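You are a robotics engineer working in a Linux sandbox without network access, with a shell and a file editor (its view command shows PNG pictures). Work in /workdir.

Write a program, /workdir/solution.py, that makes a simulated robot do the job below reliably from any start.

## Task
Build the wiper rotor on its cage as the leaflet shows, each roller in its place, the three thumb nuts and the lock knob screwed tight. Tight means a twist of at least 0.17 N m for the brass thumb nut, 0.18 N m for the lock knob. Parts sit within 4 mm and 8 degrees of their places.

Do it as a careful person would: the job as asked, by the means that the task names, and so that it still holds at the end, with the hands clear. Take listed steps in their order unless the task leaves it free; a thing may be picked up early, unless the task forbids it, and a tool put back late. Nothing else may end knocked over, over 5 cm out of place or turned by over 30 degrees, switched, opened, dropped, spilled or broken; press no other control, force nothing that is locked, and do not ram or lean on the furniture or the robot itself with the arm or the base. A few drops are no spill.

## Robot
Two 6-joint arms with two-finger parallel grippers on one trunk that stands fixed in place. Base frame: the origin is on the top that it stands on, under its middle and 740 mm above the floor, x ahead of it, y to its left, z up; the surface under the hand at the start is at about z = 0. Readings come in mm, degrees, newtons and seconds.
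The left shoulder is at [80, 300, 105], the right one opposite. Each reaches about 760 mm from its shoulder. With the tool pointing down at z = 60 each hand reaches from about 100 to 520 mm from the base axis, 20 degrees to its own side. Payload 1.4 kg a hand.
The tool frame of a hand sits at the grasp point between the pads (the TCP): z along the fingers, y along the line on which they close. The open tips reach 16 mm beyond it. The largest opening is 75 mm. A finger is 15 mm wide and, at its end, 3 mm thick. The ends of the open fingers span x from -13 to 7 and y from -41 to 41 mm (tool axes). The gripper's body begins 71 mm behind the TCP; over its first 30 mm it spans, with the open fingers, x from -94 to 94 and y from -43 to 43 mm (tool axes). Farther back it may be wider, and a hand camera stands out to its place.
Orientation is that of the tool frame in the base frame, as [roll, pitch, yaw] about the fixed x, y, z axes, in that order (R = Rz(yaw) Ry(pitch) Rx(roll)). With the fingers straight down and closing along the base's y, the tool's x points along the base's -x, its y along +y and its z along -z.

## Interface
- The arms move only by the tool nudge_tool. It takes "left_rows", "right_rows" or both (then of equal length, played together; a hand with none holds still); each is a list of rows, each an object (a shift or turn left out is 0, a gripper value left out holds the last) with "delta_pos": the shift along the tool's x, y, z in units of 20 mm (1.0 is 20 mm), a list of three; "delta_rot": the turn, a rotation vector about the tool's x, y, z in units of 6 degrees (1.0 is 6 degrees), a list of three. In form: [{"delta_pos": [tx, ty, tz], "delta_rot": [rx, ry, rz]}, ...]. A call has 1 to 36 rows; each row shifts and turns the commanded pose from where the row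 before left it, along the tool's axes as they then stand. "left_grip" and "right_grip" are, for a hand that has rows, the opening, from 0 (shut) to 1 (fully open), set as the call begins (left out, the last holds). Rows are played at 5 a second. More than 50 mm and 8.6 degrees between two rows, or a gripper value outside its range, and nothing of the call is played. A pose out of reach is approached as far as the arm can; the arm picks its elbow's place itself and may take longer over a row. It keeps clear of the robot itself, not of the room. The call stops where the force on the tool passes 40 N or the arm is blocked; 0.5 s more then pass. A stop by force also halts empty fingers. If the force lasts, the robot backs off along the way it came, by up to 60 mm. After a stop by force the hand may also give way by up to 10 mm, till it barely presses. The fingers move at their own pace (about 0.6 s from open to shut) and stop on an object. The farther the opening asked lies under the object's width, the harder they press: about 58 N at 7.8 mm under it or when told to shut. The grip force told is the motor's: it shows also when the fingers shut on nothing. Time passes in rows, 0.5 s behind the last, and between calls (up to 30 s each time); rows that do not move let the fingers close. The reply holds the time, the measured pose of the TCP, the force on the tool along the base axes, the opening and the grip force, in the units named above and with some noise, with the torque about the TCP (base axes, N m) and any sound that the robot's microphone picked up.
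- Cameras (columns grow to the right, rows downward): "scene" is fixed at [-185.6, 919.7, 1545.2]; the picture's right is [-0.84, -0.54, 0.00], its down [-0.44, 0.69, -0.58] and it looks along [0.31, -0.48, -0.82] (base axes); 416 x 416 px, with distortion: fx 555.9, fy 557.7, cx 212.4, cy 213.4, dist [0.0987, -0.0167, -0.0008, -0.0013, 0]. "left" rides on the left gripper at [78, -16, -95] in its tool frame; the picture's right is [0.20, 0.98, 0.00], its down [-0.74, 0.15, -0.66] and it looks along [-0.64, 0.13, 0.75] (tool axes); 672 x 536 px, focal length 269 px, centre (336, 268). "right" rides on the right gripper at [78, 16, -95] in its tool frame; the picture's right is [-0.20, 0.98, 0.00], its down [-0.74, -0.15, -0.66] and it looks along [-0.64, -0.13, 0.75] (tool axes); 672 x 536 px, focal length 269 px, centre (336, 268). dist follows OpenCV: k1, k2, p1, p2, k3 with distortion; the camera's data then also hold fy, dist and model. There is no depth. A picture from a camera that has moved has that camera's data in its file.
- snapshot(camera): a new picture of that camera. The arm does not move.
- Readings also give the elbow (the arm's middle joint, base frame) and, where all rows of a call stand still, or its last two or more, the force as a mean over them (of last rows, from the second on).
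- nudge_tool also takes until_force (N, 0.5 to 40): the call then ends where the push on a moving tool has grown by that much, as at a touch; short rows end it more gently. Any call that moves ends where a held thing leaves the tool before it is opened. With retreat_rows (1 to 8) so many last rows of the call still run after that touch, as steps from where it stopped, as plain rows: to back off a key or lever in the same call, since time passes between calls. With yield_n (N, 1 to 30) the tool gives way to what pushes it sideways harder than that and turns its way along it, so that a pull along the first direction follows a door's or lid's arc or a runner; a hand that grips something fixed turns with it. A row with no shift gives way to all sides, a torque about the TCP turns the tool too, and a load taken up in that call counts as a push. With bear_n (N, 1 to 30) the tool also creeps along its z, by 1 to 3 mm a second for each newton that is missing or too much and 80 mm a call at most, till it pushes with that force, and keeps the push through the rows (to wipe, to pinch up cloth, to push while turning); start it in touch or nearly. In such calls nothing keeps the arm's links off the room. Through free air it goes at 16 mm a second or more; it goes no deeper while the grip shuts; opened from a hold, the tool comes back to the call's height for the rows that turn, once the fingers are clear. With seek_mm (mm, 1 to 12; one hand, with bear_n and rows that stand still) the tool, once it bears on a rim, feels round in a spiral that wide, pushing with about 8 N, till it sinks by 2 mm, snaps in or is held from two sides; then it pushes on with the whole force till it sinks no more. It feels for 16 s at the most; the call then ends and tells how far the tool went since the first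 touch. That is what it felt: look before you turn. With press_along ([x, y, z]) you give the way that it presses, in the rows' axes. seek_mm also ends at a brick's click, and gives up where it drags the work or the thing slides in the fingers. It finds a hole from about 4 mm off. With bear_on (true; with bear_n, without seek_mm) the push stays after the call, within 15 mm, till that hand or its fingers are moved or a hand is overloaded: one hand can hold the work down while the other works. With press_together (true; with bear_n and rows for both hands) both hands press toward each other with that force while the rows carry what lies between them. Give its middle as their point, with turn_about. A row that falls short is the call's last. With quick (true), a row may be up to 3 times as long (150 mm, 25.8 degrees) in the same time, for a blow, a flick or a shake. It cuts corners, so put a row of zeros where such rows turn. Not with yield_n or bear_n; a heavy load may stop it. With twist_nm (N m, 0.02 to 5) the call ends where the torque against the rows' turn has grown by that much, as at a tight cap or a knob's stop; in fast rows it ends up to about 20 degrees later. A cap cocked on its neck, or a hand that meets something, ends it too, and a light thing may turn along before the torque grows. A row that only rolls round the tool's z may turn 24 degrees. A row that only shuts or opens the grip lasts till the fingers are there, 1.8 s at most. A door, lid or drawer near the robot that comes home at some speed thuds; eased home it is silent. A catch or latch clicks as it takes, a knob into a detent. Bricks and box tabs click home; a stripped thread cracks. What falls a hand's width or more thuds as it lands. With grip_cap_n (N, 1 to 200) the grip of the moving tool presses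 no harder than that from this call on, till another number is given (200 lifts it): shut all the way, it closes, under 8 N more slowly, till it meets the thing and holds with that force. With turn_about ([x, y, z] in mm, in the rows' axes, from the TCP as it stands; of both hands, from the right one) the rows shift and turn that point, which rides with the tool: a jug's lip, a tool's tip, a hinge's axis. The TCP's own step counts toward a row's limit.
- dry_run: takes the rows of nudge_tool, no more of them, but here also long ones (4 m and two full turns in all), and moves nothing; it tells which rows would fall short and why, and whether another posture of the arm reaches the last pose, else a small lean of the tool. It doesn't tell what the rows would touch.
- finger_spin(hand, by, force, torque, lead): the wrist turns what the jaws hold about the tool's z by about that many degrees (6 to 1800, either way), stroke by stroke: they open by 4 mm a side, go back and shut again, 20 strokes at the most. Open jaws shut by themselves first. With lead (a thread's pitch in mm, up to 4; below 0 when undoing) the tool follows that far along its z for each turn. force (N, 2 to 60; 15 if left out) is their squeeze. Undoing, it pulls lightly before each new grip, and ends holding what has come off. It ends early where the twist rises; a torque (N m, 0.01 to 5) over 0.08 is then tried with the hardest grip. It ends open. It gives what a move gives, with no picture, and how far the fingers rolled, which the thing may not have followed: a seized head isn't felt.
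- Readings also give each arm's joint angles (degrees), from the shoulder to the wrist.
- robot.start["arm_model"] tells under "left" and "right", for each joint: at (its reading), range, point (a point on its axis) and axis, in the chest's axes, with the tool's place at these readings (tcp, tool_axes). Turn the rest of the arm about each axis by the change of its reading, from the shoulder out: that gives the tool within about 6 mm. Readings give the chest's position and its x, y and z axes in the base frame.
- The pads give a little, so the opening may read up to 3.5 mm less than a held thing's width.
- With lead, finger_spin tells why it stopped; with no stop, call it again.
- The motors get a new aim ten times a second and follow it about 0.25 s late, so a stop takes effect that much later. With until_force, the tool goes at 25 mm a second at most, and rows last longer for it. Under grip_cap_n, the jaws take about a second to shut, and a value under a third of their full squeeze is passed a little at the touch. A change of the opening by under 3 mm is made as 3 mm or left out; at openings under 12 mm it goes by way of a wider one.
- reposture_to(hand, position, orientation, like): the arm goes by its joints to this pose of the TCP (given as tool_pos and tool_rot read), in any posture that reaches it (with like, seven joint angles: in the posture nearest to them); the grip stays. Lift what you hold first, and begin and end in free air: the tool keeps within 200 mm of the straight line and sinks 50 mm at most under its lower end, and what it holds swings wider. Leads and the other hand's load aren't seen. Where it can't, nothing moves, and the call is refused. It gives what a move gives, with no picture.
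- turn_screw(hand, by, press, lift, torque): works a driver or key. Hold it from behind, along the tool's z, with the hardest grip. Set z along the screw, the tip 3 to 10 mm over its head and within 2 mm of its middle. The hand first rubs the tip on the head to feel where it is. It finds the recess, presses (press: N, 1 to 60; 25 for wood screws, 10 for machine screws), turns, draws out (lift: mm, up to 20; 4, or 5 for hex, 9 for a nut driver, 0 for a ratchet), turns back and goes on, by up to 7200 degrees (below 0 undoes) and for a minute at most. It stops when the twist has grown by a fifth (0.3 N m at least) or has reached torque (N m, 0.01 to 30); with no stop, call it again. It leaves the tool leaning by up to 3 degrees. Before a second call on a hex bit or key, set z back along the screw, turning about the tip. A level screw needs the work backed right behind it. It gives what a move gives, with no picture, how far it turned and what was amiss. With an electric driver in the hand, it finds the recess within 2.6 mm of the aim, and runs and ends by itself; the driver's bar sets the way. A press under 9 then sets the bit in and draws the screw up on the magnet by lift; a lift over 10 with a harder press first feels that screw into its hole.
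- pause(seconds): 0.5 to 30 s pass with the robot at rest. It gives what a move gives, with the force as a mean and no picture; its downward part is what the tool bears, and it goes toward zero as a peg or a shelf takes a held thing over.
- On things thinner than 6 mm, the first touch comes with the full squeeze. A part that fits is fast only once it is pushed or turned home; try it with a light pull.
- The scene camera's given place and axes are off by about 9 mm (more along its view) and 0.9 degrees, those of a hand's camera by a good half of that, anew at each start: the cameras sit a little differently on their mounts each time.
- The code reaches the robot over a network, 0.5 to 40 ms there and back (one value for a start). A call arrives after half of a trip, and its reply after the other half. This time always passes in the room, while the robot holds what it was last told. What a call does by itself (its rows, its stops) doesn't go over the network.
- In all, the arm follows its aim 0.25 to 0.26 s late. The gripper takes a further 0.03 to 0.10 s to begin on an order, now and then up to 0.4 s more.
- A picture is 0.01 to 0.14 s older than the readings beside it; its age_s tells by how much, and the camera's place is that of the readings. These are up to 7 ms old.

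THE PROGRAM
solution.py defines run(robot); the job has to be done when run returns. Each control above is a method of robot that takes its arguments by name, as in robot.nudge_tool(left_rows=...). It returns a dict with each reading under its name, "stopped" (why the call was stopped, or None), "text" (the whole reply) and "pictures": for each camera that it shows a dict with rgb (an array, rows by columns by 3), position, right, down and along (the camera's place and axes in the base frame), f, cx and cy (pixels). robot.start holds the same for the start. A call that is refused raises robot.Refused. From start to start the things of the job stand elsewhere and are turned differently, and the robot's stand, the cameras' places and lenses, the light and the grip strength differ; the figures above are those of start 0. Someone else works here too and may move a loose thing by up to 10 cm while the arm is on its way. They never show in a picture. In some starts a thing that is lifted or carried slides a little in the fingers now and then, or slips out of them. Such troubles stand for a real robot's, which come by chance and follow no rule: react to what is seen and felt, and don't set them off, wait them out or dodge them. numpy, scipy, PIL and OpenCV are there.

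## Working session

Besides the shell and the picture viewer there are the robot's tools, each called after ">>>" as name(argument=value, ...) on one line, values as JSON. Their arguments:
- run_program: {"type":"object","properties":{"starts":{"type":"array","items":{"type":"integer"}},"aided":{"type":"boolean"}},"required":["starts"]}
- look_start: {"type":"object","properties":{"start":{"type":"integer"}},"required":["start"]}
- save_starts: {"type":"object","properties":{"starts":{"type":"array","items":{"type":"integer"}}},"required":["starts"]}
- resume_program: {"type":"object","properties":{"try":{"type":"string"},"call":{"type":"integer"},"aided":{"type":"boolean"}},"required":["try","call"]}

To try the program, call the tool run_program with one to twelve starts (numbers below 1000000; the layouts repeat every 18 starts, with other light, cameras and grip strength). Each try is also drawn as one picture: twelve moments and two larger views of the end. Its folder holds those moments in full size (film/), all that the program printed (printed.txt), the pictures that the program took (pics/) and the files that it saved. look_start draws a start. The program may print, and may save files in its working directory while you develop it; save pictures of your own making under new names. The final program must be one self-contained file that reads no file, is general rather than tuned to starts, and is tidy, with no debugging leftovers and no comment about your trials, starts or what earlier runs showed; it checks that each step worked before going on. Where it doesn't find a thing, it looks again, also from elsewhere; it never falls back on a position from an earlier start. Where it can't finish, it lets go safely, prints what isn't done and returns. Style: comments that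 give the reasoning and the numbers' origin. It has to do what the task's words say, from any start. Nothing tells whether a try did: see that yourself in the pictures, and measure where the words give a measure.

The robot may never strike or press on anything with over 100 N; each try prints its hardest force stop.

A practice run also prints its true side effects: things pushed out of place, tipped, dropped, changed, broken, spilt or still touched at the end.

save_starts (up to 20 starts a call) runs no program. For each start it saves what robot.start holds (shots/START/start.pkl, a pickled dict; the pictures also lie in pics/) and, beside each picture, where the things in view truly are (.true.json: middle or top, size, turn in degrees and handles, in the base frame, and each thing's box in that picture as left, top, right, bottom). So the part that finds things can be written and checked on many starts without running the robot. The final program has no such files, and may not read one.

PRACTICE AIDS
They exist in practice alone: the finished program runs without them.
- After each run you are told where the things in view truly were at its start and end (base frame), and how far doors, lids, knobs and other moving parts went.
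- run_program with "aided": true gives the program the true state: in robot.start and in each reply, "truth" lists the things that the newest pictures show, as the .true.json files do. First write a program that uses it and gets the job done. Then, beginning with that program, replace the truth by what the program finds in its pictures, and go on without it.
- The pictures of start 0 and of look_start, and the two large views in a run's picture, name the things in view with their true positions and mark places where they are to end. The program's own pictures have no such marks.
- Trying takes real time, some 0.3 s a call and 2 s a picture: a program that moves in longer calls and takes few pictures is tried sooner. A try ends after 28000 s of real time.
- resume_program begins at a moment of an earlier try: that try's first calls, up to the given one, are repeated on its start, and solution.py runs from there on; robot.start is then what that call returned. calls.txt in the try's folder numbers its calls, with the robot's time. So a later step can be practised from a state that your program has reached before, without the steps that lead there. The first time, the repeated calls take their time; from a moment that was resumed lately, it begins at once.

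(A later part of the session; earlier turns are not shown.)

```bash
cd /workdir && ls -la . src && wc -l src/* && cat src/a_head.py src/b_*.py src/c_see.py
```

```text
.:
total 312
drwxr-xr-x  9 agent agent   4096 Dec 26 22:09 .
drwxr-xr-x 22 root  root    4096 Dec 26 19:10 ..
-rw-r--r--  1 agent agent    899 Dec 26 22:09 build.py
-rw-r--r--  1 agent agent  10135 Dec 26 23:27 dev.py
-rw-r--r--  1 agent agent   1376 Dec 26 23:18 exp.py
-rw-r--r--  1 agent agent   1046 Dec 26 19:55 fake.py
-rw-r--r--  1 agent agent   3327 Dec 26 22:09 hooks.py
-rw-r--r--  1 agent agent   4403 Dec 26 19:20 lib0.py
drwxr-xr-x  4 agent agent   4096 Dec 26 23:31 old
drwxr-xr-x  2 agent agent   4096 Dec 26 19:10 pics
-rw-r--r--  1 agent agent   2068 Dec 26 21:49 plan_all.py
drwxr-xr-x 53 agent agent   4096 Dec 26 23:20 runs
drwxr-xr-x 20 agent agent   4096 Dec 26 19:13 shots
-rw-r--r--  1 agent agent    560 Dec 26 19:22 show.py
-rw-r--r--  1 agent agent  92279 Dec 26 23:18 solution.py
drwxr-xr-x  2 agent agent   4096 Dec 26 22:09 src
drwxr-xr-x  3 agent agent   4096 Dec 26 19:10 start0
-rw-r--r--  1 agent agent 137256 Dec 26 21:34 state.py
-rw-r--r--  1 agent agent    519 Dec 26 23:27 t1.py
drwxr-xr-x  2 agent agent   4096 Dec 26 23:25 v

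src:
total 116
drwxr-xr-x 2 agent agent  4096 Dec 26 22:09 .
drwxr-xr-x 9 agent agent  4096 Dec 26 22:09 ..
-rw-r--r-- 1 agent agent  2333 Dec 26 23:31 a_head.py
-rw-r--r-- 1 agent agent  5306 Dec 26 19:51 b_arm.py
-rw-r--r-- 1 agent agent 15431 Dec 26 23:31 c_see.py
-rw-r--r-- 1 agent agent  8004 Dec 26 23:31 d_models.py
-rw-r--r-- 1 agent agent 15886 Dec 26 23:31 e_move.py
-rw-r--r-- 1 agent agent  5134 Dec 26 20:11 f_calib.py
-rw-r--r-- 1 agent agent  4928 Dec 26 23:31 g_survey.py
-rw-r--r-- 1 agent agent  9589 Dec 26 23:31 h_find.py
-rw-r--r-- 1 agent agent  6781 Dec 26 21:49 i_plan.py
-rw-r--r-- 1 agent agent  7223 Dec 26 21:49 j_bench.py
-rw-r--r-- 1 agent agent 12110 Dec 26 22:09 k_work.py
   93 src/a_head.py
  108 src/b_arm.py
  302 src/c_see.py
  151 src/d_models.py
  313 src/e_move.py
  104 src/f_calib.py
  105 src/g_survey.py
  177 src/h_find.py
  145 src/i_plan.py
  156 src/j_bench.py
  257 src/k_work.py
 1911 total
"""Builds the wiper rotor on its cage.

All lengths are in mm and all angles in degrees.  The "world" frame is that of
the jig: its origin lies on the table under the middle of the cage, x points to
the green dot and z up.  Poses are 4 x 4 matrices.
"""
import math
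import re

import cv2
import numpy as np
from scipy import ndimage
from scipy.spatial import ConvexHull, cKDTree


class Failed(Exception):
    """A step did not work; the text says which."""


class Blocked(Failed):
    """A move was given up before it began."""


# ---------------------------------------------------------------- geometry

X, Y, Z = np.eye(3)


def unit(v):
    return v / (np.linalg.norm(v, axis=-1, keepdims=True) + 1e-12)


def rmat(rotation_vector):
    return cv2.Rodrigues(np.radians(np.asarray(rotation_vector, float)))[0]


def rvec(matrix):
    return np.degrees(cv2.Rodrigues(np.ascontiguousarray(matrix[:3, :3]))[0].ravel())


def pose(at=(0, 0, 0), turn=None):
    T = np.eye(4)
    T[:3, 3] = at
    if turn is not None:
        T[:3, :3] = turn
    return T


def inv(T):
    return pose(-T[:3, :3].T @ T[:3, 3], T[:3, :3].T)


def apply(T, points):
    return np.asarray(points, float) @ T[:3, :3].T + T[:3, 3]


def shifted(T, by):
    return pose(T[:3, 3] + by, T[:3, :3])


def twisted(T, twist, about=None):
    """T turned by twist[3:] about a point (its own origin if none is given), then shifted by twist[:3]."""
    about = T[:3, 3] if about is None else about
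    R = rmat(twist[3:])
    return pose(about + R @ (T[:3, 3] - about) + twist[:3], R @ T[:3, :3])


def between(A, B):
    """The twist that takes pose A to pose B."""
    return np.r_[B[:3, 3] - A[:3, 3], rvec(B[:3, :3] @ A[:3, :3].T)]


def angle(a, b):
    return math.degrees(math.acos(np.clip(unit(a) @ unit(b), -1, 1)))


def heading(v):
    return math.degrees(math.atan2(v[1], v[0]))


def wrap(a, period=360):
    return (a + period / 2) % period - period / 2


def polar(radius, bearing, z=0.0):
    return np.array([radius * math.cos(math.radians(bearing)), radius * math.sin(math.radians(bearing)), z])


def tool_turn(bearing, pitch, roll=0.0):
    """Fingers down, then leant by pitch so that they point toward the bearing; the camera hangs behind."""
    return rmat(Z * bearing) @ rmat(-Y * pitch) @ rmat(Z * roll) @ np.diag([-1.0, 1.0, -1.0])


# ---------------------------------------------------------------- the arms

# Joint ranges and link lengths are those of robot.start["arm_model"].  Of its seven readings the
# third is a dummy that stays at 0; it is left out here.
LOW = np.array([-148.0, -88, 2, -88, 2, -118])
HIGH = np.array([173.0, 118, 175, 88, 178, 118])
UPPER_ARM, FOREARM, WRIST = 264.0, np.array([245.0, 0, 60]), 74.0
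HAND = np.array([166.3, 0, -44])  # wrist centre to TCP, along and across the last axis
TO_TOOL = rmat(Y * 90)

# Where an arm truly is differs from its readings by: the place of its foot (6 numbers), a zero
# error of each joint (6), a sag of each joint under gravity (6, degrees per N m) and the place
# of its camera on the hand (6).  These are fitted to pictures, from the following means and spreads.
FOOT, ZERO, SAG, MOUNT = slice(0, 6), slice(6, 12), slice(12, 18), slice(18, 24)
ERROR_MEAN = np.r_[np.zeros(12), 0, 0.03, 0.06, 0.4, 1.0, 0.5, np.zeros(6)]
ERROR_SPREAD = np.array([60, 60, 8, 0.7, 0.7, 4, 0.01, 2.5, 2.5, 2.5, 2.5, 2.5,
                         0.01, 0.02, 0.03, 0.1, 0.3, 0.5, 4, 4, 4, 0.5, 0.5, 0.5])


class Arm:
    """The geometry of one arm: as the robot reckons it (base frame) and as it truly is (world frame)."""

    def __init__(self, side, mount):
        self.side = side  # 1 left, -1 right
        self.shoulder = np.array([60, 300.0 * side, 105])
        self.told_mount = mount
        self.errors = ERROR_MEAN.copy()
        self.placement = np.eye(4)  # base frame to world, roughly; the FOOT errors refine it

    def chain(self, q):
        """The joints' places, their axes and the tool's pose, in the base frame."""
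        s = self.side
        R1 = rmat(Z * -s * q[0])
        R2 = R1 @ rmat(Y * q[1])
        R3 = R1 @ rmat(Y * (q[1] + q[2] - 90))
        R4 = R1 @ rmat(Y * (q[1] + q[2] + q[3] - 90))
        R5 = R4 @ rmat(Z * s * (q[4] - 90))
        R6 = R5 @ rmat(X * -s * q[5])
        places = np.cumsum([self.shoulder, 20 * R1[:, 0], UPPER_ARM * R2[:, 2], R3 @ FOREARM,
                            WRIST * R4[:, 0], np.zeros(3)], axis=0)
        axes = np.array([-s * Z, R1[:, 1], R1[:, 1], R1[:, 1], s * R4[:, 2], -s * R5[:, 0]])
        return places, axes, pose(places[5] + R6 @ HAND, R6 @ TO_TOOL)

    def read_pose(self, q):
        return self.chain(q)[2]

    def read_joints(self, T):
        """The joint angles for a tool pose in the base frame (elbow up), or None where it is too far."""
        R6 = T[:3, :3] @ TO_TOOL.T
        w = T[:3, 3] - R6 @ HAND - self.shoulder
        swing = heading(w)
        M = rmat(Z * -swing) @ R6
        dip = math.atan2(-M[2, 0], M[0, 0])
        out = math.hypot(w[0], w[1]) - 20 - WRIST * math.cos(dip)
        up = w[2] + WRIST * math.sin(dip)
        a, b, c = UPPER_ARM, np.linalg.norm(FOREARM), math.hypot(out, up)
        if not abs(a - b) < c < a + b:
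            return None
        q2 = 90 - math.degrees(math.atan2(up, out) + math.acos((a * a + c * c - b * b) / (2 * a * c)))
        q3 = 180 - math.degrees(math.acos((a * a + b * b - c * c) / (2 * a * b)) - math.atan2(FOREARM[2], FOREARM[0]))
        s = self.side
        return np.array([-s * swing, q2, q3, math.degrees(dip) - q2 - q3 + 90,
                         90 + s * math.degrees(math.asin(np.clip(M[1, 0], -1, 1))),
                         -s * math.degrees(math.atan2(-M[1, 2], M[1, 1]))])

    def gravity(self, q):
        """The torque of gravity on each joint, N m.  The masses are rough; the SAG numbers scale them."""
        p, axes, T = self.chain(q)
        middles = np.array([(p[1] + p[2]) / 2, (p[2] + p[3]) / 2, (p[3] + p[4]) / 2, p[4], apply(T, [-40, 0, -90])])
        weights = 9.81e-3 * np.array([1.2, 1.0, 0.45, 0.4, 0.7])
        levers = np.array([weights[first:] @ (middles[first:] - p[j]) for j, first in enumerate((0, 0, 1, 2, 3, 4))])
        return axes[:, 1] * levers[:, 0] - axes[:, 0] * levers[:, 1]

    def foot(self, errors=None):
        e = self.errors if errors is None else errors
        return twisted(self.placement, e[FOOT], apply(self.placement, self.shoulder))

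    def true_joints(self, q, errors=None):
        e = self.errors if errors is None else errors
        return q + e[ZERO] + e[SAG] * self.gravity(q)

    def tool(self, q, errors=None):
        """Where the tool truly is, in the world, when the joints read q."""
        return self.foot(errors) @ self.read_pose(self.true_joints(q, errors))

    def mount(self, errors=None):
        return twisted(self.told_mount, (self.errors if errors is None else errors)[MOUNT])

    def camera(self, q, errors=None):
        return self.tool(q, errors) @ self.mount(errors)

    def solve(self, T, margin=2.0):
        """The readings at which the tool truly has the world pose T; None if that is too near a limit."""
        wanted = self.read_joints(inv(self.foot()) @ T)
        if wanted is None:
            return None
        q = wanted - self.errors[ZERO]
        for _ in range(2):
            q = q + wanted - self.true_joints(q)
        # Below 32 degrees the elbow is so straight that small steps of the tool need large ones of it.
        return q if room(q) >= margin and q[2] > 32 else None


def room(q):
    """How far the joints are from their nearest limit."""
    return min((q - LOW).min(), (HIGH - q).min())


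# ---------------------------------------------------------------- shapes and their edges in pictures


def circle(radius, z, at=(0, 0), count=None):
    """Points on a level circle, each with its tangent (rows of six numbers)."""
    count = count or int(np.clip(radius * 2, 8, 48))
    a = (np.arange(count) + 0.5) * 2 * np.pi / count
    return np.c_[at[0] + radius * np.cos(a), at[1] + radius * np.sin(a), np.full(count, z), -np.sin(a), np.cos(a), 0 * a]


def segment(a, b, count):
    a, b = np.asarray(a, float), np.asarray(b, float)
    t = (np.arange(count)[:, None] + 1) / (count + 1)
    return np.c_[a + t * (b - a), np.tile(unit(b - a), (count, 1))]


def polygon(corners, z, spacing):
    corners = np.c_[corners, np.full(len(corners), z)]
    return np.vstack([segment(a, b, max(2, int(np.linalg.norm(b - a) / spacing)))
                      for a, b in zip(corners, np.roll(corners, -1, axis=0))])


def drum(radius, bottom, top, bore=0.0, at=(0, 0)):
    return [at[0], at[1], radius, bottom, top, bore]


class Shape:
    """A body made of upright cylinders ("drums"), with further edges and cylinders that only hide things."""

    def __init__(self, drums=(), edges=(), fillers=()):
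        self.drums = np.reshape(drums, (-1, 6)).astype(float)
        self.solids = np.reshape(list(drums) + list(fillers), (-1, 6)).astype(float)
        edges = list(edges)
        for x, y, radius, bottom, top, bore in self.drums:
            edges += [circle(r, z, (x, y)) for r in (radius, bore) if r for z in (bottom, top)]
        self.edges = np.vstack(edges)

    def outline(self, eye):
        """The fixed edges and the two flanks of each drum as seen from the eye (own frame)."""
        rows = [self.edges]
        for x, y, radius, bottom, top, _ in self.drums:
            away = math.hypot(eye[0] - x, eye[1] - y)
            if away > radius and top - bottom > 5:
                facing, half = heading(eye - [x, y, 0]), math.degrees(math.acos(radius / away))
                for bearing in (facing - half, facing + half):
                    foot = polar(radius, bearing) + [x, y, 0]
                    rows.append(segment(foot + Z * bottom, foot + Z * top, int(np.clip((top - bottom) / 3, 3, 16))))
        return np.vstack(rows)

    def contains(self, points):
        x, y, radius, bottom, top, bore = self.solids.T
        away = np.hypot(points[:, 0:1] - x, points[:, 1:2] - y)
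        return ((away >= bore) & (away < radius) & (points[:, 2:3] > bottom) & (points[:, 2:3] < top)).any(axis=1)

    def hides(self, points, eye):
        """Whether the body lies between each point and the eye.  It is shrunk a little, to spare its own edges."""
        x, y, radius, bottom, top, bore = self.solids.T
        ray = (eye - points)[:, :, None] + 1e-9
        ox, oy = points[:, 0:1] - x, points[:, 1:2] - y
        a = ray[:, 0] ** 2 + ray[:, 1] ** 2
        b = ox * ray[:, 0] + oy * ray[:, 1]
        c = ox ** 2 + oy ** 2
        root = np.sqrt(np.maximum(b * b - a * (c - (radius - 0.3) ** 2), 0))
        low, high = (bottom + 0.3 - points[:, 2:3]) / ray[:, 2], (top - 0.3 - points[:, 2:3]) / ray[:, 2]
        enter = np.maximum(np.maximum((-b - root) / a, np.minimum(low, high)), 0)
        leave = np.minimum(np.minimum((-b + root) / a, np.maximum(low, high)), 1)
        through_bore = np.maximum((a * enter + 2 * b) * enter, (a * leave + 2 * b) * leave) + c < (bore + 0.3) ** 2
        return ((leave > enter) & ~(through_bore & (bore > 0))).any(axis=1)


class Thing:
    def __init__(self, kind, shape, T):
        self.kind, self.shape, self.T = kind, shape, T

    @property
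    def at(self):
        return self.T[:3, 3]

    def ball(self):
        """The middle and the radius of a ball that holds all of it."""
        solids = self.shape.solids
        middle = (solids[:, 3].min() + solids[:, 4].max()) / 2
        return apply(self.T, Z * middle), math.hypot((np.hypot(*solids[:, :2].T) + solids[:, 2]).max(), solids[:, 4].max() - middle)

    def hides(self, points, eye):
        back = inv(self.T)
        return self.shape.hides(apply(back, points), apply(back, eye))


# The mat covers most of each picture.  Each picture is scaled so that the mat takes this colour, which
# takes out the camera's gain and colour cast.
MAT_COLOUR = np.array([83, 118, 100], np.float32)
# The ranges of redness, blueness and lightness (see View) that each material showed under many lights.
COLOURS = {"mat": [(-0.48, -0.22), (-0.28, -0.04), (-0.9, 0.5)],
           "white": [(-0.14, 0.1), (-0.17, 0.1), (0.05, 9)],
           "steel": [(-0.14, 0.1), (-0.14, 0.1), (-0.45, 9)],
           "black": [(-0.2, 0.1), (-0.13, 0.1), (-9, 0.1)],
           "brown": [(0.1, 0.55), (-0.5, -0.1), (-9, 0.15)],
           "tan": [(0.02, 0.22), (-0.42, -0.14), (-0.1, 9)],
           "brass": [(-0.3, 0.4), (-9, -0.42), (-9, 9)],
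           "blue": [(-9, -0.12), (0.12, 9), (-9, 9)]}


class View:
    """One picture of a hand's camera, with the readings at which it was taken."""

    def __init__(self, arm, q, gap, picture):
        self.arm, self.q, self.gap = arm, q, gap
        self.rgb = np.asarray(picture["rgb"], np.float32)
        self.size = np.array(self.rgb.shape[1::-1])
        self.f = picture["f"]
        self.centre = np.array([picture["cx"], picture["cy"]]) - 0.5
        smooth = cv2.GaussianBlur(self.rgb, (0, 0), 0.7) + 4
        few = smooth[::3, ::3].reshape(-1, 3)
        green = few[(few[:, 1] > 1.2 * few[:, 0]) & (few[:, 1] > 1.03 * few[:, 2]) & (few[:, 1] > 40)]
        self.mat = np.median(green, axis=0) if len(green) > 300 else MAT_COLOUR
        logs = np.log(smooth * (MAT_COLOUR / self.mat))
        # Redness and blueness are log ratios to green and so do not change in a shadow; lightness is 0 for the mat.
        self.red, self.blue = logs[..., 0] - logs[..., 1], logs[..., 2] - logs[..., 1]
        self.light = logs[..., 1] - math.log(MAT_COLOUR[1])
        self.masks = {}
        self.update()

    def coloured(self, colour):
        if colour not in self.masks:
            ranges = zip((self.red, self.blue, self.light), COLOURS[colour])
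            mask = np.all([(low < value) & (value < high) for value, (low, high) in ranges], axis=0)
            if colour in ("tan", "brass"):
                # A face that is overexposed turns pale yellow.
                mask |= (self.rgb[..., 0] > 245) & (self.blue < -0.1)
            self.masks[colour] = mask.astype(np.uint8)
        return self.masks[colour]

    def update(self, slack=np.zeros(6)):
        """Takes the camera's pose from the arm's present calibration; slack is what this one picture adds."""
        self.slack = slack
        self.T = twisted(self.arm.camera(self.q), slack)
        self.open = np.ones(self.rgb.shape[:2], np.uint8)
        for corners in gripper_outline(self.gap) + [box((14, -94), (-64, 64), (-66, -125))]:
            pixels, _ = self.project(apply(self.tool, corners))
            cv2.fillConvexPoly(self.open, cv2.convexHull(np.round(pixels).astype(np.int32)), 0)
        self.open = cv2.erode(self.open, np.ones((5, 5), np.uint8), borderValue=0)

    @property
    def eye(self):
        return self.T[:3, 3]

    @property
    def tool(self):
        return self.T @ inv(self.arm.mount())

    def project(self, points):
        local = (points - self.eye) @ self.T[:3, :3]
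        return local[..., :2] / np.maximum(local[..., 2:], 5) * self.f + self.centre, local[..., 2]

    def rays(self, pixels):
        flat = (np.asarray(pixels, float) - self.centre) / self.f
        return np.concatenate([flat, np.ones(flat.shape[:-1] + (1,))], axis=-1) @ self.T[:3, :3].T

    def on_level(self, pixels, z):
        """Where the pixels' rays meet the height z; rays that do not go down end far away."""
        rays = self.rays(pixels)
        return self.eye + rays * (z - self.eye[2]) / np.minimum(rays[..., 2:], -1e-3)

    def shows(self, points):
        pixels, depth = self.project(points)
        return ((pixels > 3) & (pixels < self.size - 4)).all(axis=-1) & (depth > 20)

    def locate(self, points):
        """The pixel (row, column) of each point, and whether it is in the picture and clear of the gripper."""
        pixels, depth = self.project(points)
        column, row = np.moveaxis(np.clip(np.round(pixels), 0, self.size - 1).astype(int), -1, 0)
        return (row, column), (self.open[row, column] > 0) & (depth > 20)


class Match:
    """The edges of a thing, each paired with the nearest strong edge of a picture within reach (pixels)."""

    def __init__(self, view, thing, reach, others=(), masked=True):
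        rows = thing.shape.outline(apply(inv(thing.T), view.eye))
        points, tangents = apply(thing.T, rows[:, :3]), rows[:, 3:] @ thing.T[:3, :3].T
        # What is in or at the camera's own hand is not "masked": the outline of the fingers does not hide it.
        keep = np.flatnonzero(view.locate(points)[1] if masked else view.shows(points))
        for other in [thing] + [o for o in others if o is not thing and in_the_way(o, thing, view.eye)]:
            keep = keep[~other.hides(points[keep], view.eye)]
        points, tangents = points[keep], tangents[keep]
        pixels, depth = view.project(points)
        along = unit(view.project(points + 0.1 * tangents)[0] - pixels)
        across = along[:, ::-1] * [1, -1]
        self.points, self.pixels, self.reach = points, pixels, reach
        self.offset, self.strength = self.search(view, pixels, along, across, reach)
        # How the edge moves across itself in the picture when its point moves in the world.
        flat = (pixels - view.centre) / view.f
        local = np.c_[across, -(across * flat).sum(axis=1)] * (view.f / depth)[:, None]
        self.gradient = local @ view.T[:3, :3].T
        self.outward = np.sign((across * (pixels - view.project(thing.ball()[0])[0])).sum(axis=1))

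    @staticmethod
    def search(view, pixels, along, across, reach):
        if not len(pixels):
            return np.zeros(0), np.zeros(0)
        steps = np.arange(-reach - 1, reach + 1.01, 0.5)
        profile = 0
        for aside in (-0.7, 0, 0.7):
            grid = ((pixels + aside * along)[:, None] + steps[:, None] * across[:, None]).astype(np.float32)
            profile = profile + cv2.remap(view.rgb, grid[..., 0], grid[..., 1], cv2.INTER_CUBIC,
                                          borderMode=cv2.BORDER_REPLICATE) / 3
        # Grey levels tell how plain an edge is.  But a lens blurs light, not grey levels (gamma 2.2), which moves
        # the steepest point to the dark side; shading on round parts moves it back.  A power of 1.7 suits both.
        contrast, slope = (np.linalg.norm(p[:, 2:] - p[:, :-2], axis=2) for p in (profile, np.maximum(profile, 0) ** 1.7))
        contrast = contrast[:, 1:-1] * (MAT_COLOUR[1] / view.mat[1])
        before, here, after, steps = slope[:, :-2], slope[:, 1:-1], slope[:, 2:], steps[2:-2]
        # A contrast of 40 grey levels a pixel is a plain edge; a stronger one farther off is no better.
        score = (here >= before) * (here >= after) * np.minimum(contrast, 40) * np.exp(-0.5 * (steps / (0.6 * reach)) ** 2)
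        best = np.arange(len(pixels)), score.argmax(axis=1)
        a, b, c = before[best], here[best], after[best]
        offset = steps[best[1]] + np.clip(0.25 * (a - c) / np.minimum(a - 2 * b + c, -1e-6), -0.5, 0.5)
        return offset, np.where((score[best] > 0) & (contrast[best] > 7), np.minimum(contrast[best] / 30, 1), 0)

    def weights(self):
        """Far pairs count less (Cauchy).  Neighbouring pairs share their errors, so all count as 25 at most."""
        noise = max(0.4, self.reach / 5)
        w = self.strength / (1 + (self.offset / (1.2 * noise)) ** 2)
        return w * min(1, 25 / (w.sum() + 1e-9)) / noise ** 2

    def rows(self, about):
        """The change of each edge's place for a twist of the thing about a point."""
        return np.c_[self.gradient, np.radians(np.cross(self.points - about, self.gradient))]

    def agreement(self, within=1.0):
        """How many of the edges that should show do show where they should (weak ones count less)."""
        return float((np.minimum(2 * self.strength, 1) * (abs(self.offset) < within)).sum())


def in_the_way(other, thing, eye):
    """A quick test whether the other thing could hide some of this one."""
    (a, size_a), (b, size_b) = other.ball(), thing.ball()
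    wide = [math.degrees(math.asin(min(1, size / np.linalg.norm(at - eye)))) for at, size in ((a, size_a), (b, size_b))]
    return angle(a - eye, b - eye) < sum(wide)


class Equations:
    """Weighted least squares, gathered term by term."""

    def __init__(self, count):
        self.H, self.g = np.zeros((count, count)), np.zeros(count)

    def add(self, index, rows, wanted, weights):
        weighted = rows.T * weights
        self.H[np.ix_(index, index)] += weighted @ rows
        self.g[index] += weighted @ wanted

    def add_edges(self, index, rows, match):
        """Blur and shading swell or shrink a thing's whole outline by 0.3 pixels or so; that is left free."""
        weights = match.weights()
        self.add(index, rows, match.offset, weights)
        swell = weights * match.outward
        self.add(index, (swell @ rows)[None], np.array([swell @ match.offset]), -1 / (weights.sum() + 0.3 ** -2))

    def expect(self, index, wanted, spread):
        self.add(index, np.eye(len(index)), wanted, 1 / np.asarray(spread, float) ** 2)

    def solve(self):
        return np.linalg.solve(self.H, self.g)


def fit(thing, views, spread, reaches, others=(), axes=np.eye(3), masked=True):
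    """Moves a thing onto its edges in the views.  The spread (a twist, in the given axes) says how far off it may be.

    Returns the share of its visible edges that then agree with the pictures.
    """
    start, index, to_axes = thing.T, np.arange(6), np.kron(np.eye(2), axes.T)
    for reach in reaches:
        equations = Equations(6)
        equations.add(index, to_axes, to_axes @ between(thing.T, start), np.asarray(spread, float) ** -2)
        matches = [Match(view, thing, reach, others, masked) for view in views]
        for match in matches:
            equations.add_edges(index, match.rows(thing.at), match)
        thing.T = twisted(thing.T, equations.solve())
    return share_of(matches, 1)


def share_of(matches, within):
    """A few edges may agree by chance, so fewer than 25 count as 25."""
    return sum(match.agreement(within) for match in matches) / max(sum(len(match.offset) for match in matches), 25)


def best_fit(kind, starts, views, spread, others, axes=np.eye(3), masked=True, keep=4):
    """Round parts have many edges side by side, and a fit can catch on the wrong ones.  So it is begun from
    the most promising of many poses.  Returns the best share and the part.
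    """
    def promise(T):
        return share_of([Match(view, kind.at(T), 3, others, masked) for view in views[:3]], 2)

    parts = [kind.at(T) for T in sorted(starts, key=promise, reverse=True)[:keep]]
    return max([(fit(part, views, spread, (4, 3, 2, 2), others, axes, masked), part) for part in parts], key=lambda pair: pair[0])


def around(T, radius, spacing):
    """The pose shifted to the points of a level grid."""
    steps = np.arange(-(radius // spacing), radius // spacing + 1) * spacing
    return [shifted(T, [x, y, 0]) for x in steps for y in steps if math.hypot(x, y) <= radius + 0.1]
```

```bash
cd /workdir && cat src/d_models.py src/e_move.py
```

```text
# ---------------------------------------------------------------- what the gripper, the jig and the parts look like

# All sizes that the task does not give were measured in the hand cameras' pictures.


def box(x, y, z):
    return np.array([[a, b, c] for a in x for b in y for c in z], float)


def finger_shape(sign):
    """Three straight pieces of one finger's outline, in the tool frame with y counted from its pad."""
    ends = np.array([[(6.76, 2.95, 11.4), (6.56, 6.6, -8.4)], [(6.65, 8.8, -16), (7.55, 19.85, -45)],
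                     [(-11.5, -0.2, 7), (-52.7, 2.2, -37.8)]]) * [1, sign, 1]
    return Shape(edges=[segment(a, b, 12) for a, b in ends], fillers=[drum(0.5, -71, -70)])


FINGER_TIP = np.vstack([box((7, -4), (0, 2.6), (16,)), box((7, -30), (0, 7.5), (-12,))])
FINGER_ROOT = np.vstack([FINGER_TIP[4:], box((9, -74), (3, 26), (-57, -82)), box((-90,), (3, 26), (-62, -82))])
CARRIAGE = box((12, -94), (-46, 46), (-68, -96))


def gripper_outline(gap):
    """The gripper as convex pieces, each given by its corners."""
    return [(piece + Y * gap / 2) * [1, sign, 1] for piece in (FINGER_TIP, FINGER_ROOT) for sign in (1, -1)] + [CARRIAGE]


def faces(corners):
    """The planes that bound a convex body: rows of a normal and an offset."""
    return np.unique(np.round(ConvexHull(corners).equations, 4), axis=0)


class Gripper:
    """A gripper as something that hides things.  It counts 1 mm bigger, since its own edges are not wanted."""

    def __init__(self, T, gap):
        self.T, self.pieces = T, [faces(corners) - [0, 0, 0, 1] for corners in gripper_outline(gap)]

    def ball(self):
        return apply(self.T, [-30, 0, -50]), 100

    def hides(self, points, eye):
        back, hidden = inv(self.T), np.zeros(len(points), bool)
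        for planes in self.pieces:
            a, b = (apply(back, p) @ planes[:, :3].T + planes[:, 3] for p in (points, eye))
            crossing = a / (a - b + 1e-9)
            hidden |= np.where(a > b, crossing, 0).max(axis=1) < np.where(a < b, crossing, 1).min(axis=1)
        return hidden


# The jig, measured in pictures from many sides.  Its rods are named by the dots at their feet.
RODS = {"green": polar(40, 0), "red": polar(40, 120), "yellow": polar(40, -120)}
DOTS = {"green": np.array([62.8, 0.8, 10]), "red": np.array([-30.75, 55, 10]), "yellow": np.array([-30.8, -53.2, 10])}
CAGE_TOP, SPIDER_SEAT, ROD_SHOULDER, ROD_TOP = 18.0, 156.8, 157.5, 175.0
ROD_DRUMS = [d for at in RODS.values() for d in (drum(4, CAGE_TOP, ROD_SHOULDER, at=at), drum(3, ROD_SHOULDER, ROD_TOP, at=at))]
PLATE_EDGES = [polygon([(-79.8, -84.9), (74.4, -84.9), (74.4, 84.9), (-79.8, 84.9)], 10, 7),
               polygon([(-77.4, -42.8), (-66.1, -42.8), (-66.1, 42.8), (-77.4, 42.8)], 10, 5),
               circle(49.9, CAGE_TOP), circle(28.9, CAGE_TOP)] + [circle(9, 10, at) for at in DOTS.values()]
PLATE_FILLERS = [drum(49.9, 10, CAGE_TOP, 28.9)] + [drum(9, 10, 19, at=polar(52, b)) for b in (60, 180, 300)]
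PLATE = Thing("jig", Shape(edges=PLATE_EDGES, fillers=PLATE_FILLERS + ROD_DRUMS), np.eye(4))
ROD_TIPS = Thing("jig", Shape([drum(r, bottom, top, at=at) for at in RODS.values()
                               for r, bottom, top in ((4, 120, ROD_SHOULDER), (3, ROD_SHOULDER, ROD_TOP))]), np.eye(4))
JIG = Thing("jig", Shape(ROD_DRUMS, PLATE_EDGES, PLATE_FILLERS), np.eye(4))


def hexagon(radius, z):
    return polygon([polar(radius, b)[:2] for b in range(0, 360, 60)], z, 1.7)


def spider_shape():
    edges, fillers = [hexagon(6.35, 60.5)], [drum(5.5, 41.6, 60.5)]
    edges += [segment(polar(6.35, b, 41.6), polar(6.35, b, 60.5), 4) for b in range(0, 360, 60)]
    for b in (0, 120, 240):
        one_arm = [circle(3.25, 6, (40, 0), 10)]
        for z in (0, 6):
            one_arm += [segment(polar(16.5, 60 * side, z), [41, 10.05 * side, z], 8) for side in (1, -1)]
            one_arm += [np.roll(circle(10.1, z, (40, 0), 20), 5, axis=0)[:10]]
        edges.append(np.vstack(one_arm) @ np.kron(np.eye(2), rmat(Z * b)).T)
        fillers += [drum(10.1, 0, 6, 3.25, polar(40, b))] + [drum(13.6 - r / 10, 0, 6, at=polar(r, b)) for r in (5, 11, 17, 22, 26)]
    return Shape([drum(9, 6, 28.2), drum(6.75, 28.2, 41.6), drum(2.9, 60.5, 72.2)], edges, fillers)


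class Kind:
    """A sort of part.  Its frame has its origin in the middle of its underside, as it is to be mounted.

    Its colour shows best at the height "face".  It is gripped across "width": when upright with the fingertips
    down at the height "reach", when lying at its "waist".  It looks the same after a turn by "period" about its
    axis (0: after any turn), and "either_way" if it may also be upside down.  After a fall its axis has one of
    the "tilts", and it settles into such a tilt by itself from "catch" degrees off (by its centre of weight).
    """

    def __init__(self, name, count, colour, shape, face, width, reach, waist, tilts, catch, period=0, either_way=False):
        self.name, self.count, self.colour, self.shape, self.face = name, count, colour, shape, face
        self.width, self.reach, self.waist, self.tilts, self.catch = width, reach, waist, tilts, catch
        self.period, self.either_way = period, either_way
        solids = shape.solids
        self.height = solids[:, 4].max()
        self.radius = (np.hypot(solids[:, 0], solids[:, 1]) + solids[:, 2]).max()
        self.size = max(self.radius, min(self.height, 45))

    def at(self, T):
        return Part(self, self.shape, T)

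    def resting(self, spot, turn):
        """The part, so turned, with its waist over the spot and its lowest point as high as the spot."""
        part = self.at(pose(spot - turn @ Z * self.waist, turn))
        return self.at(shifted(part.T, Z * (spot[2] - part.heights()[0])))


class Part(Thing):
    @property
    def tilt(self):
        tilt = angle(self.T[:3, 2], Z)
        return min(tilt, 180 - tilt) if self.kind.either_way else tilt

    @property
    def upright(self):
        return self.tilt < 25

    @property
    def middle(self):
        return apply(self.T, Z * self.kind.waist)

    def heights(self):
        """How high its lowest and its highest point are."""
        x, y, radius, bottom, top, _ = self.shape.solids.T
        ends = np.array([apply(self.T, np.c_[x, y, z])[:, 2] for z in (bottom, top)])
        rim = radius * math.sin(math.radians(self.tilt))
        return (ends - rim).min(), (ends + rim).max()


def roller(name, colour, height):
    return Kind(name + " roller", 4, colour, Shape([drum(10, 0, height, 4.5)]), face=height, width=20,
                reach=max(4, height - 24), waist=height / 2, tilts=(0, 90), catch=11, either_way=True)


LONG, MEDIUM, SHORT = roller("long", "white", 42), roller("medium", "brown", 32), roller("short", "black", 22)
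RING = Kind("guide ring", 1, "tan", Shape([drum(50, 0, 8, 30)], [circle(4.7, 8, at, 12) for at in RODS.values()]),
            face=8, width=20, reach=3, waist=4, tilts=(0,), catch=11, period=120, either_way=True)
SPIDER = Kind("drive spider", 1, "steel", spider_shape(),
              face=6, width=18, reach=10, waist=20, tilts=(0, 110), catch=36, period=120)
NUT = Kind("thumb nut", 3, "brass", Shape([drum(11, 4.5, 13.8, 3.3), drum(6.5, 0, 4.5, 3.3)]),
           face=13.8, width=22, reach=3.5, waist=9, tilts=(0, 45, 90, 180), catch=16)
DISC = Kind("spreader disc", 1, "steel", Shape([drum(28.2, 0, 2.2), drum(11.6, 4, 13, 7.2)], [], [drum(11.6, 0, 4, 7.2)]),
            face=2.2, width=23, reach=6, waist=1, tilts=(0, 180), catch=66)
COUPLING = Kind("hex coupling", 1, "blue", Shape([drum(14.1, 0, 20.2)], [hexagon(6.7, 20.2)]),
                face=20.2, width=24.2, reach=4, waist=10, tilts=(0, 90), catch=16, period=60, either_way=True)
KNOB = Kind("lock knob", 1, "black", Shape([drum(15.1, 5, 13.2), drum(8, 0, 5)], [circle(13.1, 15.8)], [drum(13.1, 13.2, 15.8)]),
            face=13.2, width=30, reach=3.5, waist=9, tilts=(0, 90, 180), catch=11)
KINDS = [LONG, MEDIUM, SHORT, RING, SPIDER, NUT, DISC, COUPLING, KNOB]


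# ---------------------------------------------------------------- keeping clear of things


def surface(thing, spacing=5.0):
    """Points all over a thing, in the world."""
    rings = []
    for x, y, radius, bottom, top, bore in thing.shape.solids:
        levels = np.linspace(bottom, top, int((top - bottom) / spacing) + 2)
        lids = [(r, z) for r in np.arange(bore, radius - 2, spacing) for z in (bottom, top)]
        for r, z in [(radius, z) for z in levels] + lids:
            rings.append(circle(r, z, (x, y), max(6, int(2 * np.pi * r / spacing)))[:, :3])
    return apply(thing.T, np.vstack(rings))


def limb_balls(arm, q):
    """The arm behind the gripper as a row of balls: their middles in the world and their radii."""
    places, axes, T = arm.chain(arm.true_joints(q))
    limbs = [(places[0] - Z * 90, places[0], 50), (places[1], places[2], 45), (places[2], places[3], 45),
             (places[3], places[4], 42), (places[4], places[4] + 55 * arm.side * axes[4], 35),
             (places[4], apply(T, [-44, 0, -110]), 34),
             (apply(T, [-15, 0, -125]), apply(T @ arm.told_mount, [0, 0, -25]), 12)]
    middles = [np.linspace(a, b, int(np.linalg.norm(b - a) / (0.6 * r)) + 2) for a, b, r in limbs]
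    return apply(arm.foot(), np.vstack(middles)), np.repeat([r for _, _, r in limbs], [len(m) for m in middles])


CAMERA_BOX = box((-16, 16), (-16, 16), (2, -36))  # in the camera's frame
TIP_FACES, ROOT_FACES, CARRIAGE_FACES, CAMERA_FACES = map(faces, (FINGER_TIP, FINGER_ROOT, CARRIAGE, CAMERA_BOX))


def outside(planes, points):
    """How far the nearest point is from a convex body, at the least."""
    return (points @ planes[:, :3].T + planes[:, 3]).max(axis=1).min(initial=99.0)


TRUNK_LEAN = np.array([-0.28, 0, 1])


def from_robot(arm, q, gap):
    """How far the hand stays outside the room that the robot keeps free round its own body, going by its readings.

    The sizes come from where dry_run draws the line; they are good to about 10 mm.  The other arm counts as parked.
    """
    places, _, T = arm.chain(q)
    other = arm.chain(PARKED)[0] * [1, -1, 1]
    outline = gripper_outline(gap)
    groups = [(apply(T, np.vstack(outline + [box((-94, -40), (0,), (-68, -96))])), 0),
              (apply(T @ arm.told_mount, CAMERA_BOX), -14), (np.linspace(places[3], apply(T, [-44, 0, -110]), 5), 30)]
    points = np.vstack([group for group, _ in groups])
    thickness = np.concatenate([np.full(len(group), size) for group, size in groups])
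    least = np.linalg.norm(np.maximum(abs(abs(points) - [60, 300, 0]) - [36, 100, 20], 0), axis=1).min() - 6
    for a, b, radius in ((places[0] * [1, 1, 0], places[0], 62), (places[1], places[2], 44), (other[0] * [1, 1, 0], other[0], 62),
                         (other[1], other[2], 52), (0 * Z, 12 * Z, 60), (0 * Z, 700 * TRUNK_LEAN, 36)):
        share = np.clip((points - a) @ (b - a) / ((b - a) @ (b - a)), 0, 1)
        least = min(least, (np.linalg.norm(points - a - share[:, None] * (b - a), axis=1) - thickness).min() - radius)
    return least


# Within this distance of the line that from_robot draws, on either side, the robot itself has to be asked.
DOUBT = 12.0


class Obstacles:
    """Points on everything that a hand has to keep clear of."""

    def __init__(self, points):
        self.points = np.vstack(points)
        self.tree = cKDTree(self.points)

    def from_gripper(self, arm, T, gap):
        """The least distance of gripper and camera from things; for all but the fingertips also from the table."""
        near = self.points[self.tree.query_ball_point(apply(T, [0, 0, -60]), 170)]
        local = apply(inv(T), near)
        folded = np.c_[local[:, 0], abs(local[:, 1]) - gap / 2, local[:, 2]]
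        camera = T @ arm.told_mount
        return min(outside(TIP_FACES, folded), outside(ROOT_FACES, folded), outside(CARRIAGE_FACES, local),
                   outside(CAMERA_FACES, apply(inv(camera), near)),
                   apply(camera, CAMERA_BOX)[:, 2].min(), apply(T, np.vstack(gripper_outline(gap)[2:]))[:, 2].min())

    def from_limbs(self, arm, q):
        middles, radii = limb_balls(arm, q)
        moving = slice(8, None)  # the first balls are the arm's foot and shoulder
        return min((self.tree.query(middles[moving], distance_upper_bound=150)[0] - radii[moving]).min(),
                   (middles[moving, 2] - radii[moving]).min())

    def from_arm(self, arm, q, gap):
        return min(self.from_gripper(arm, arm.tool(q), gap), self.from_limbs(arm, q), from_robot(arm, q, gap) + DOUBT)

    def clearance(self, arm, q, gap, load=None):
        """The least distance of the arm, and of a load given by points in the tool frame, from things and table."""
        T = arm.tool(q)
        least = min(self.from_arm(arm, q, gap), apply(T, [0, 0, 16])[2])
        if load is not None:
            load = apply(T, load)
            least = min(least, self.tree.query(load, distance_upper_bound=60)[0].min(), load[:, 2].min())
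        return least


# ---------------------------------------------------------------- moving a hand

# Shoulder, elbow and wrist angles that carry the hand about 250 and 370 mm above the table.
HIGH_POSTURES = np.array([[-5.0, 80, 85], [-20, 80, 70]])
PARKED = np.array([-60.0, -5, 80, 85, 90, 0])
# A joint's turn by one degree moves the hand by about so many mm.
LEVER = np.array([7.0, 7, 6, 4.5, 3.5, 2.5])


def span(q0, q1):
    return float(np.linalg.norm((q1 - q0) * LEVER))


def eased(count):
    """Shares of a way that begin and end slowly, so that the trailing arm neither cuts corners nor swings."""
    rows = np.arange(count)
    pace = np.minimum(np.minimum(rows, rows[::-1]) * 0.4 + 0.25, 1)
    return np.cumsum(pace) / pace.sum()


class Hand:
    def __init__(self, robot, name):
        self.robot, self.name = robot, name
        start = robot.start
        picture = start["pictures"][name]
        camera = pose(picture["position"], np.array([picture["right"], picture["down"], picture["along"]]).T)
        self.arm = Arm(1 if name == "left" else -1, inv(self.told_pose(start)) @ camera)
        self.note(start)
        # Rows go on from the last commanded pose, which no reading gives; "aim" keeps track of it.
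        self.aim = self.q.copy()
        self.lag = np.zeros(6)  # by how much the aim has to lead the readings
        self.opening = self.gap
        self.held = None  # a Thing whose pose is in the tool frame
        self.refused = []  # postures that the robot would not go to, being too near its own body

    def told_pose(self, reply):
        roll, pitch, yaw = reply[self.name + "_tool_rot"]
        return pose(reply[self.name + "_tool_pos"], rmat(Z * yaw) @ rmat(Y * pitch) @ rmat(X * roll))

    def note(self, reply):
        self.reply = reply
        # The tool's pose is read to 0.1 mm, which is finer than the joints' own readings of 0.1 degrees.
        self.q = self.arm.read_joints(self.told_pose(reply))
        if self.q is None:
            self.q = np.delete(np.array(reply[self.name + "_joint angles"], float), 2)
        self.gap = reply[self.name + "_finger_gap"]
        self.force = np.array(reply.get(self.name + "_mean force", reply[self.name + "_contact_force"]), float)
        self.torque = np.array(reply[self.name + "_ft_torque"], float)

    @property
    def tool(self):
        return self.arm.tool(self.q)

    @property
    def goal(self):
        """The world pose that the tool was last sent to."""
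        return self.arm.tool(self.aim - self.lag)

    def look(self):
        picture = self.robot.snapshot(camera=self.name)["pictures"][self.name]
        return View(self.arm, self.q, self.gap, picture)

    def rows(self, goals):
        poses = [self.arm.read_pose(q) for q in [self.aim] + [q + self.lag for q in goals]]
        steps = [inv(a) @ b for a, b in zip(poses, poses[1:])]
        return {self.name + "_rows": [{"delta_pos": (s[:3, 3] / 20).tolist(), "delta_rot": (rvec(s) / 6).tolist()} for s in steps]}

    def play(self, goals, opening=None, **options):
        """Sends the hand through joint readings, one a row.  Returns why it ended early, or None."""
        if opening is not None:
            self.opening = opening
            options[self.name + "_grip"] = float(np.clip(opening / 75, 0, 1))
        for first in range(0, len(goals), 36):
            some = goals[first:first + 36]
            aims = [self.aim] + [q + self.lag for q in some]
            self.note(self.robot.nudge_tool(**self.rows(some), **options))
            self.aim = aims[-1]
            short = re.search(r".*(out of reach|short by).*", self.reply["text"])
            why = self.reply["stopped"] or (short and short.group(0))
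            if short:
                self.refused.append(goals[-1])
            if why:
                # The command is left about where the tool got to on its way.
                way = np.vstack([np.linspace(a, b, 20) for a, b in zip(aims, aims[1:])])
                self.aim = self.q if "the measured one" in why else min(way, key=lambda q: span(q, self.q))
                return why
        return None

    def allowed(self, goals):
        """Whether the robot will go through these readings.  Where they come near its body, it is asked."""
        if min(from_robot(self.arm, q, self.opening) for q in goals) > DOUBT:
            return True
        some = [goals[i] for i in np.unique(np.linspace(0, len(goals) - 1, 36).round().astype(int))]
        return "short" not in self.robot.dry_run(**self.rows(some))["text"]

    def still(self, rows):
        return [self.aim - self.lag] * rows

    def move(self, goals, opening=None):
        why = self.play(goals, opening)
        if why:
            raise Failed(f"the {self.name} arm was stopped: {why}")

    def grip(self, opening):
        self.move(self.still(4), opening)

    def joint_rows(self, q0, q1):
        for count in range(int(span(q0, q1) / 80) + 2, 400):
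            goals = [q0 + share * (q1 - q0) for share in eased(count)]
            poses = [self.arm.read_pose(q) for q in [q0] + goals]
            steps = np.array([between(a, b) for a, b in zip(poses, poses[1:])])
            # A row may have 50 mm and 8.6 degrees.
            if np.linalg.norm(steps[:, :3], axis=1).max() < 48 and np.linalg.norm(steps[:, 3:], axis=1).max() < 8.4:
                return goals

    def line_rows(self, T, step):
        """Readings along the straight line to the world pose T; None if the arm cannot follow it."""
        start = self.goal
        twist = between(start, T)
        count = int(max(np.linalg.norm(twist[:3]) / step, np.linalg.norm(twist[3:]) / 4)) + 1
        goals = [self.arm.solve(twisted(start, twist * (i + 1) / count), 0.3) for i in range(count)]
        return None if any(q is None for q in goals) else goals

    def line(self, T, step=12.0):
        goals = self.line_rows(T, step)
        if goals is None:
            raise Failed(f"the {self.name} arm cannot follow a straight line from here")
        self.move(goals)

    def posture(self, T):
        q = self.arm.solve(T, 0.3)
        if q is None:
            raise Failed(f"the {self.name} arm cannot reach far enough")
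        return q

    def route(self, target, obstacles, gap, margin=25.0):
        """The corners of a short way in joint space that keeps the margin, save near its two ends."""
        start = self.aim - self.lag
        load = None if self.held is None else surface(self.held, 8)
        ends = [(q, obstacles.clearance(self.arm, q, gap, load)) for q in (start, target)]
        known = {}

        def free(a, b):
            def allowed(q):
                needed = min([margin] + [clear - 1.5 + 0.12 * span(q, end) for end, clear in ends])
                return obstacles.clearance(self.arm, q, gap, load) >= needed
            key = a.tobytes() + b.tobytes()
            if key not in known:
                way = np.linspace(a, b, int(span(a, b) / 20) + 2)[1:]
                known[key] = all(map(allowed, way[2::5])) and all(map(allowed, way))
            return known[key]

        def raised(share, height, posture):
            q = start + share * (target - start)
            q[1:4] += height * (posture - q[1:4])
            return q

        lifts = [(0.2, HIGH_POSTURES[0])] + [(height, posture) for posture in HIGH_POSTURES for height in (0.4, 0.7, 1)]
        ways = [[]] + [[raised(share, *lift)] for share in np.linspace(0, 1, 5) for lift in lifts]
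        ways += [[raised(a, *first), raised(1 - b, *second)] for a in (0, 0.2) for b in (0, 0.2)
                 for first in lifts for second in lifts]
        # In a tight corner the hand first has to back out, straight up or along its fingers; likewise at the other end.
        exits = [[out for T in [self.arm.tool(q)] for by in (Z, -T[:3, 2], Z - T[:3, 2]) for length in (45, 90)
                  for out in [self.arm.solve(shifted(T, unit(by) * length))] if out is not None and free(q, out)]
                 for q in (start, target)]
        ways.sort(key=lambda way: sum(map(span, [start] + way, way + [target])))
        # Where none of these will do, ways by chance may.
        chance = np.random.default_rng(0)

        def detour():
            middle = [raised(share, *lifts[chance.integers(7)]) + chance.normal(0, chance.choice([1, 100]) / LEVER)
                      for share in np.sort(chance.random(chance.integers(1, 3)))]
            first, last = ([out[chance.integers(len(out))]] if out else [] for out in exits)
            return first + middle + last

        for way in ways + [detour() for _ in range(400)]:
            if all(room(q) > 1 and q[2] > 32 for q in way) and all(map(free, [start] + way, way + [target])):
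                return way + [target]
        return None

    def travel(self, target, obstacles, opening=None, then=()):
        """Goes to a posture by a free way, provided that the robot will also go on to the postures in "then"."""
        corners = self.route(target, obstacles, max(self.gap, self.opening, opening or 0))
        if corners is None:
            raise Blocked(f"there is no free way for the {self.name} arm")
        starts = [self.aim - self.lag] + corners
        rows = [q for a, b in zip(starts, corners) for q in self.joint_rows(a, b)]
        if then and opening is not None and from_robot(self.arm, then[-1], opening) < DOUBT and opening != self.opening:
            self.grip(opening)
        if not self.allowed(rows + list(then)):
            self.refused.append(([target] + list(then))[-1])
            raise Blocked(f"the {self.name} arm would come too near the robot's body")
        self.settle(target, rows, opening)

    def approach_rows(self, q):
        """A last small swing into q that is the same each time, so that friction and play always lie alike.

        Shoulder, elbow and wrist pitch turn as they do when the hand goes down, which is what comes next.
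        """
        lower = self.arm.solve(shifted(self.arm.tool(q), -Z * 3), -5)
        sense = np.ones(6) if lower is None else np.where(lower < q, -1.0, 1.0)
        sense[[0, 4, 5]] = 1
        back = q - sense * np.minimum([0.9, 0.7, 0.9, 0.9, 1.0, 1.0], np.maximum(np.where(sense > 0, q - LOW, HIGH - q) - 0.5, 0))
        return sense, [back, back] + [back + share * (q - back) for share in (0.4, 0.7, 0.9, 1, 1)]

    def settle(self, q, rows=(), opening=None):
        """Plays the rows, then swings into q.  Returns the twist by which the tool missed it."""
        sense, swing = self.approach_rows(q)
        # Coming in like that, each joint stays about a third of a degree short of its command.
        self.lag = 0.33 * sense
        self.move(list(rows) + swing, opening)
        # What is left over is mostly a drift of the command; booking it so takes it out of the next move.
        self.aim = self.q + self.lag
        return between(self.tool, self.arm.tool(q))
```

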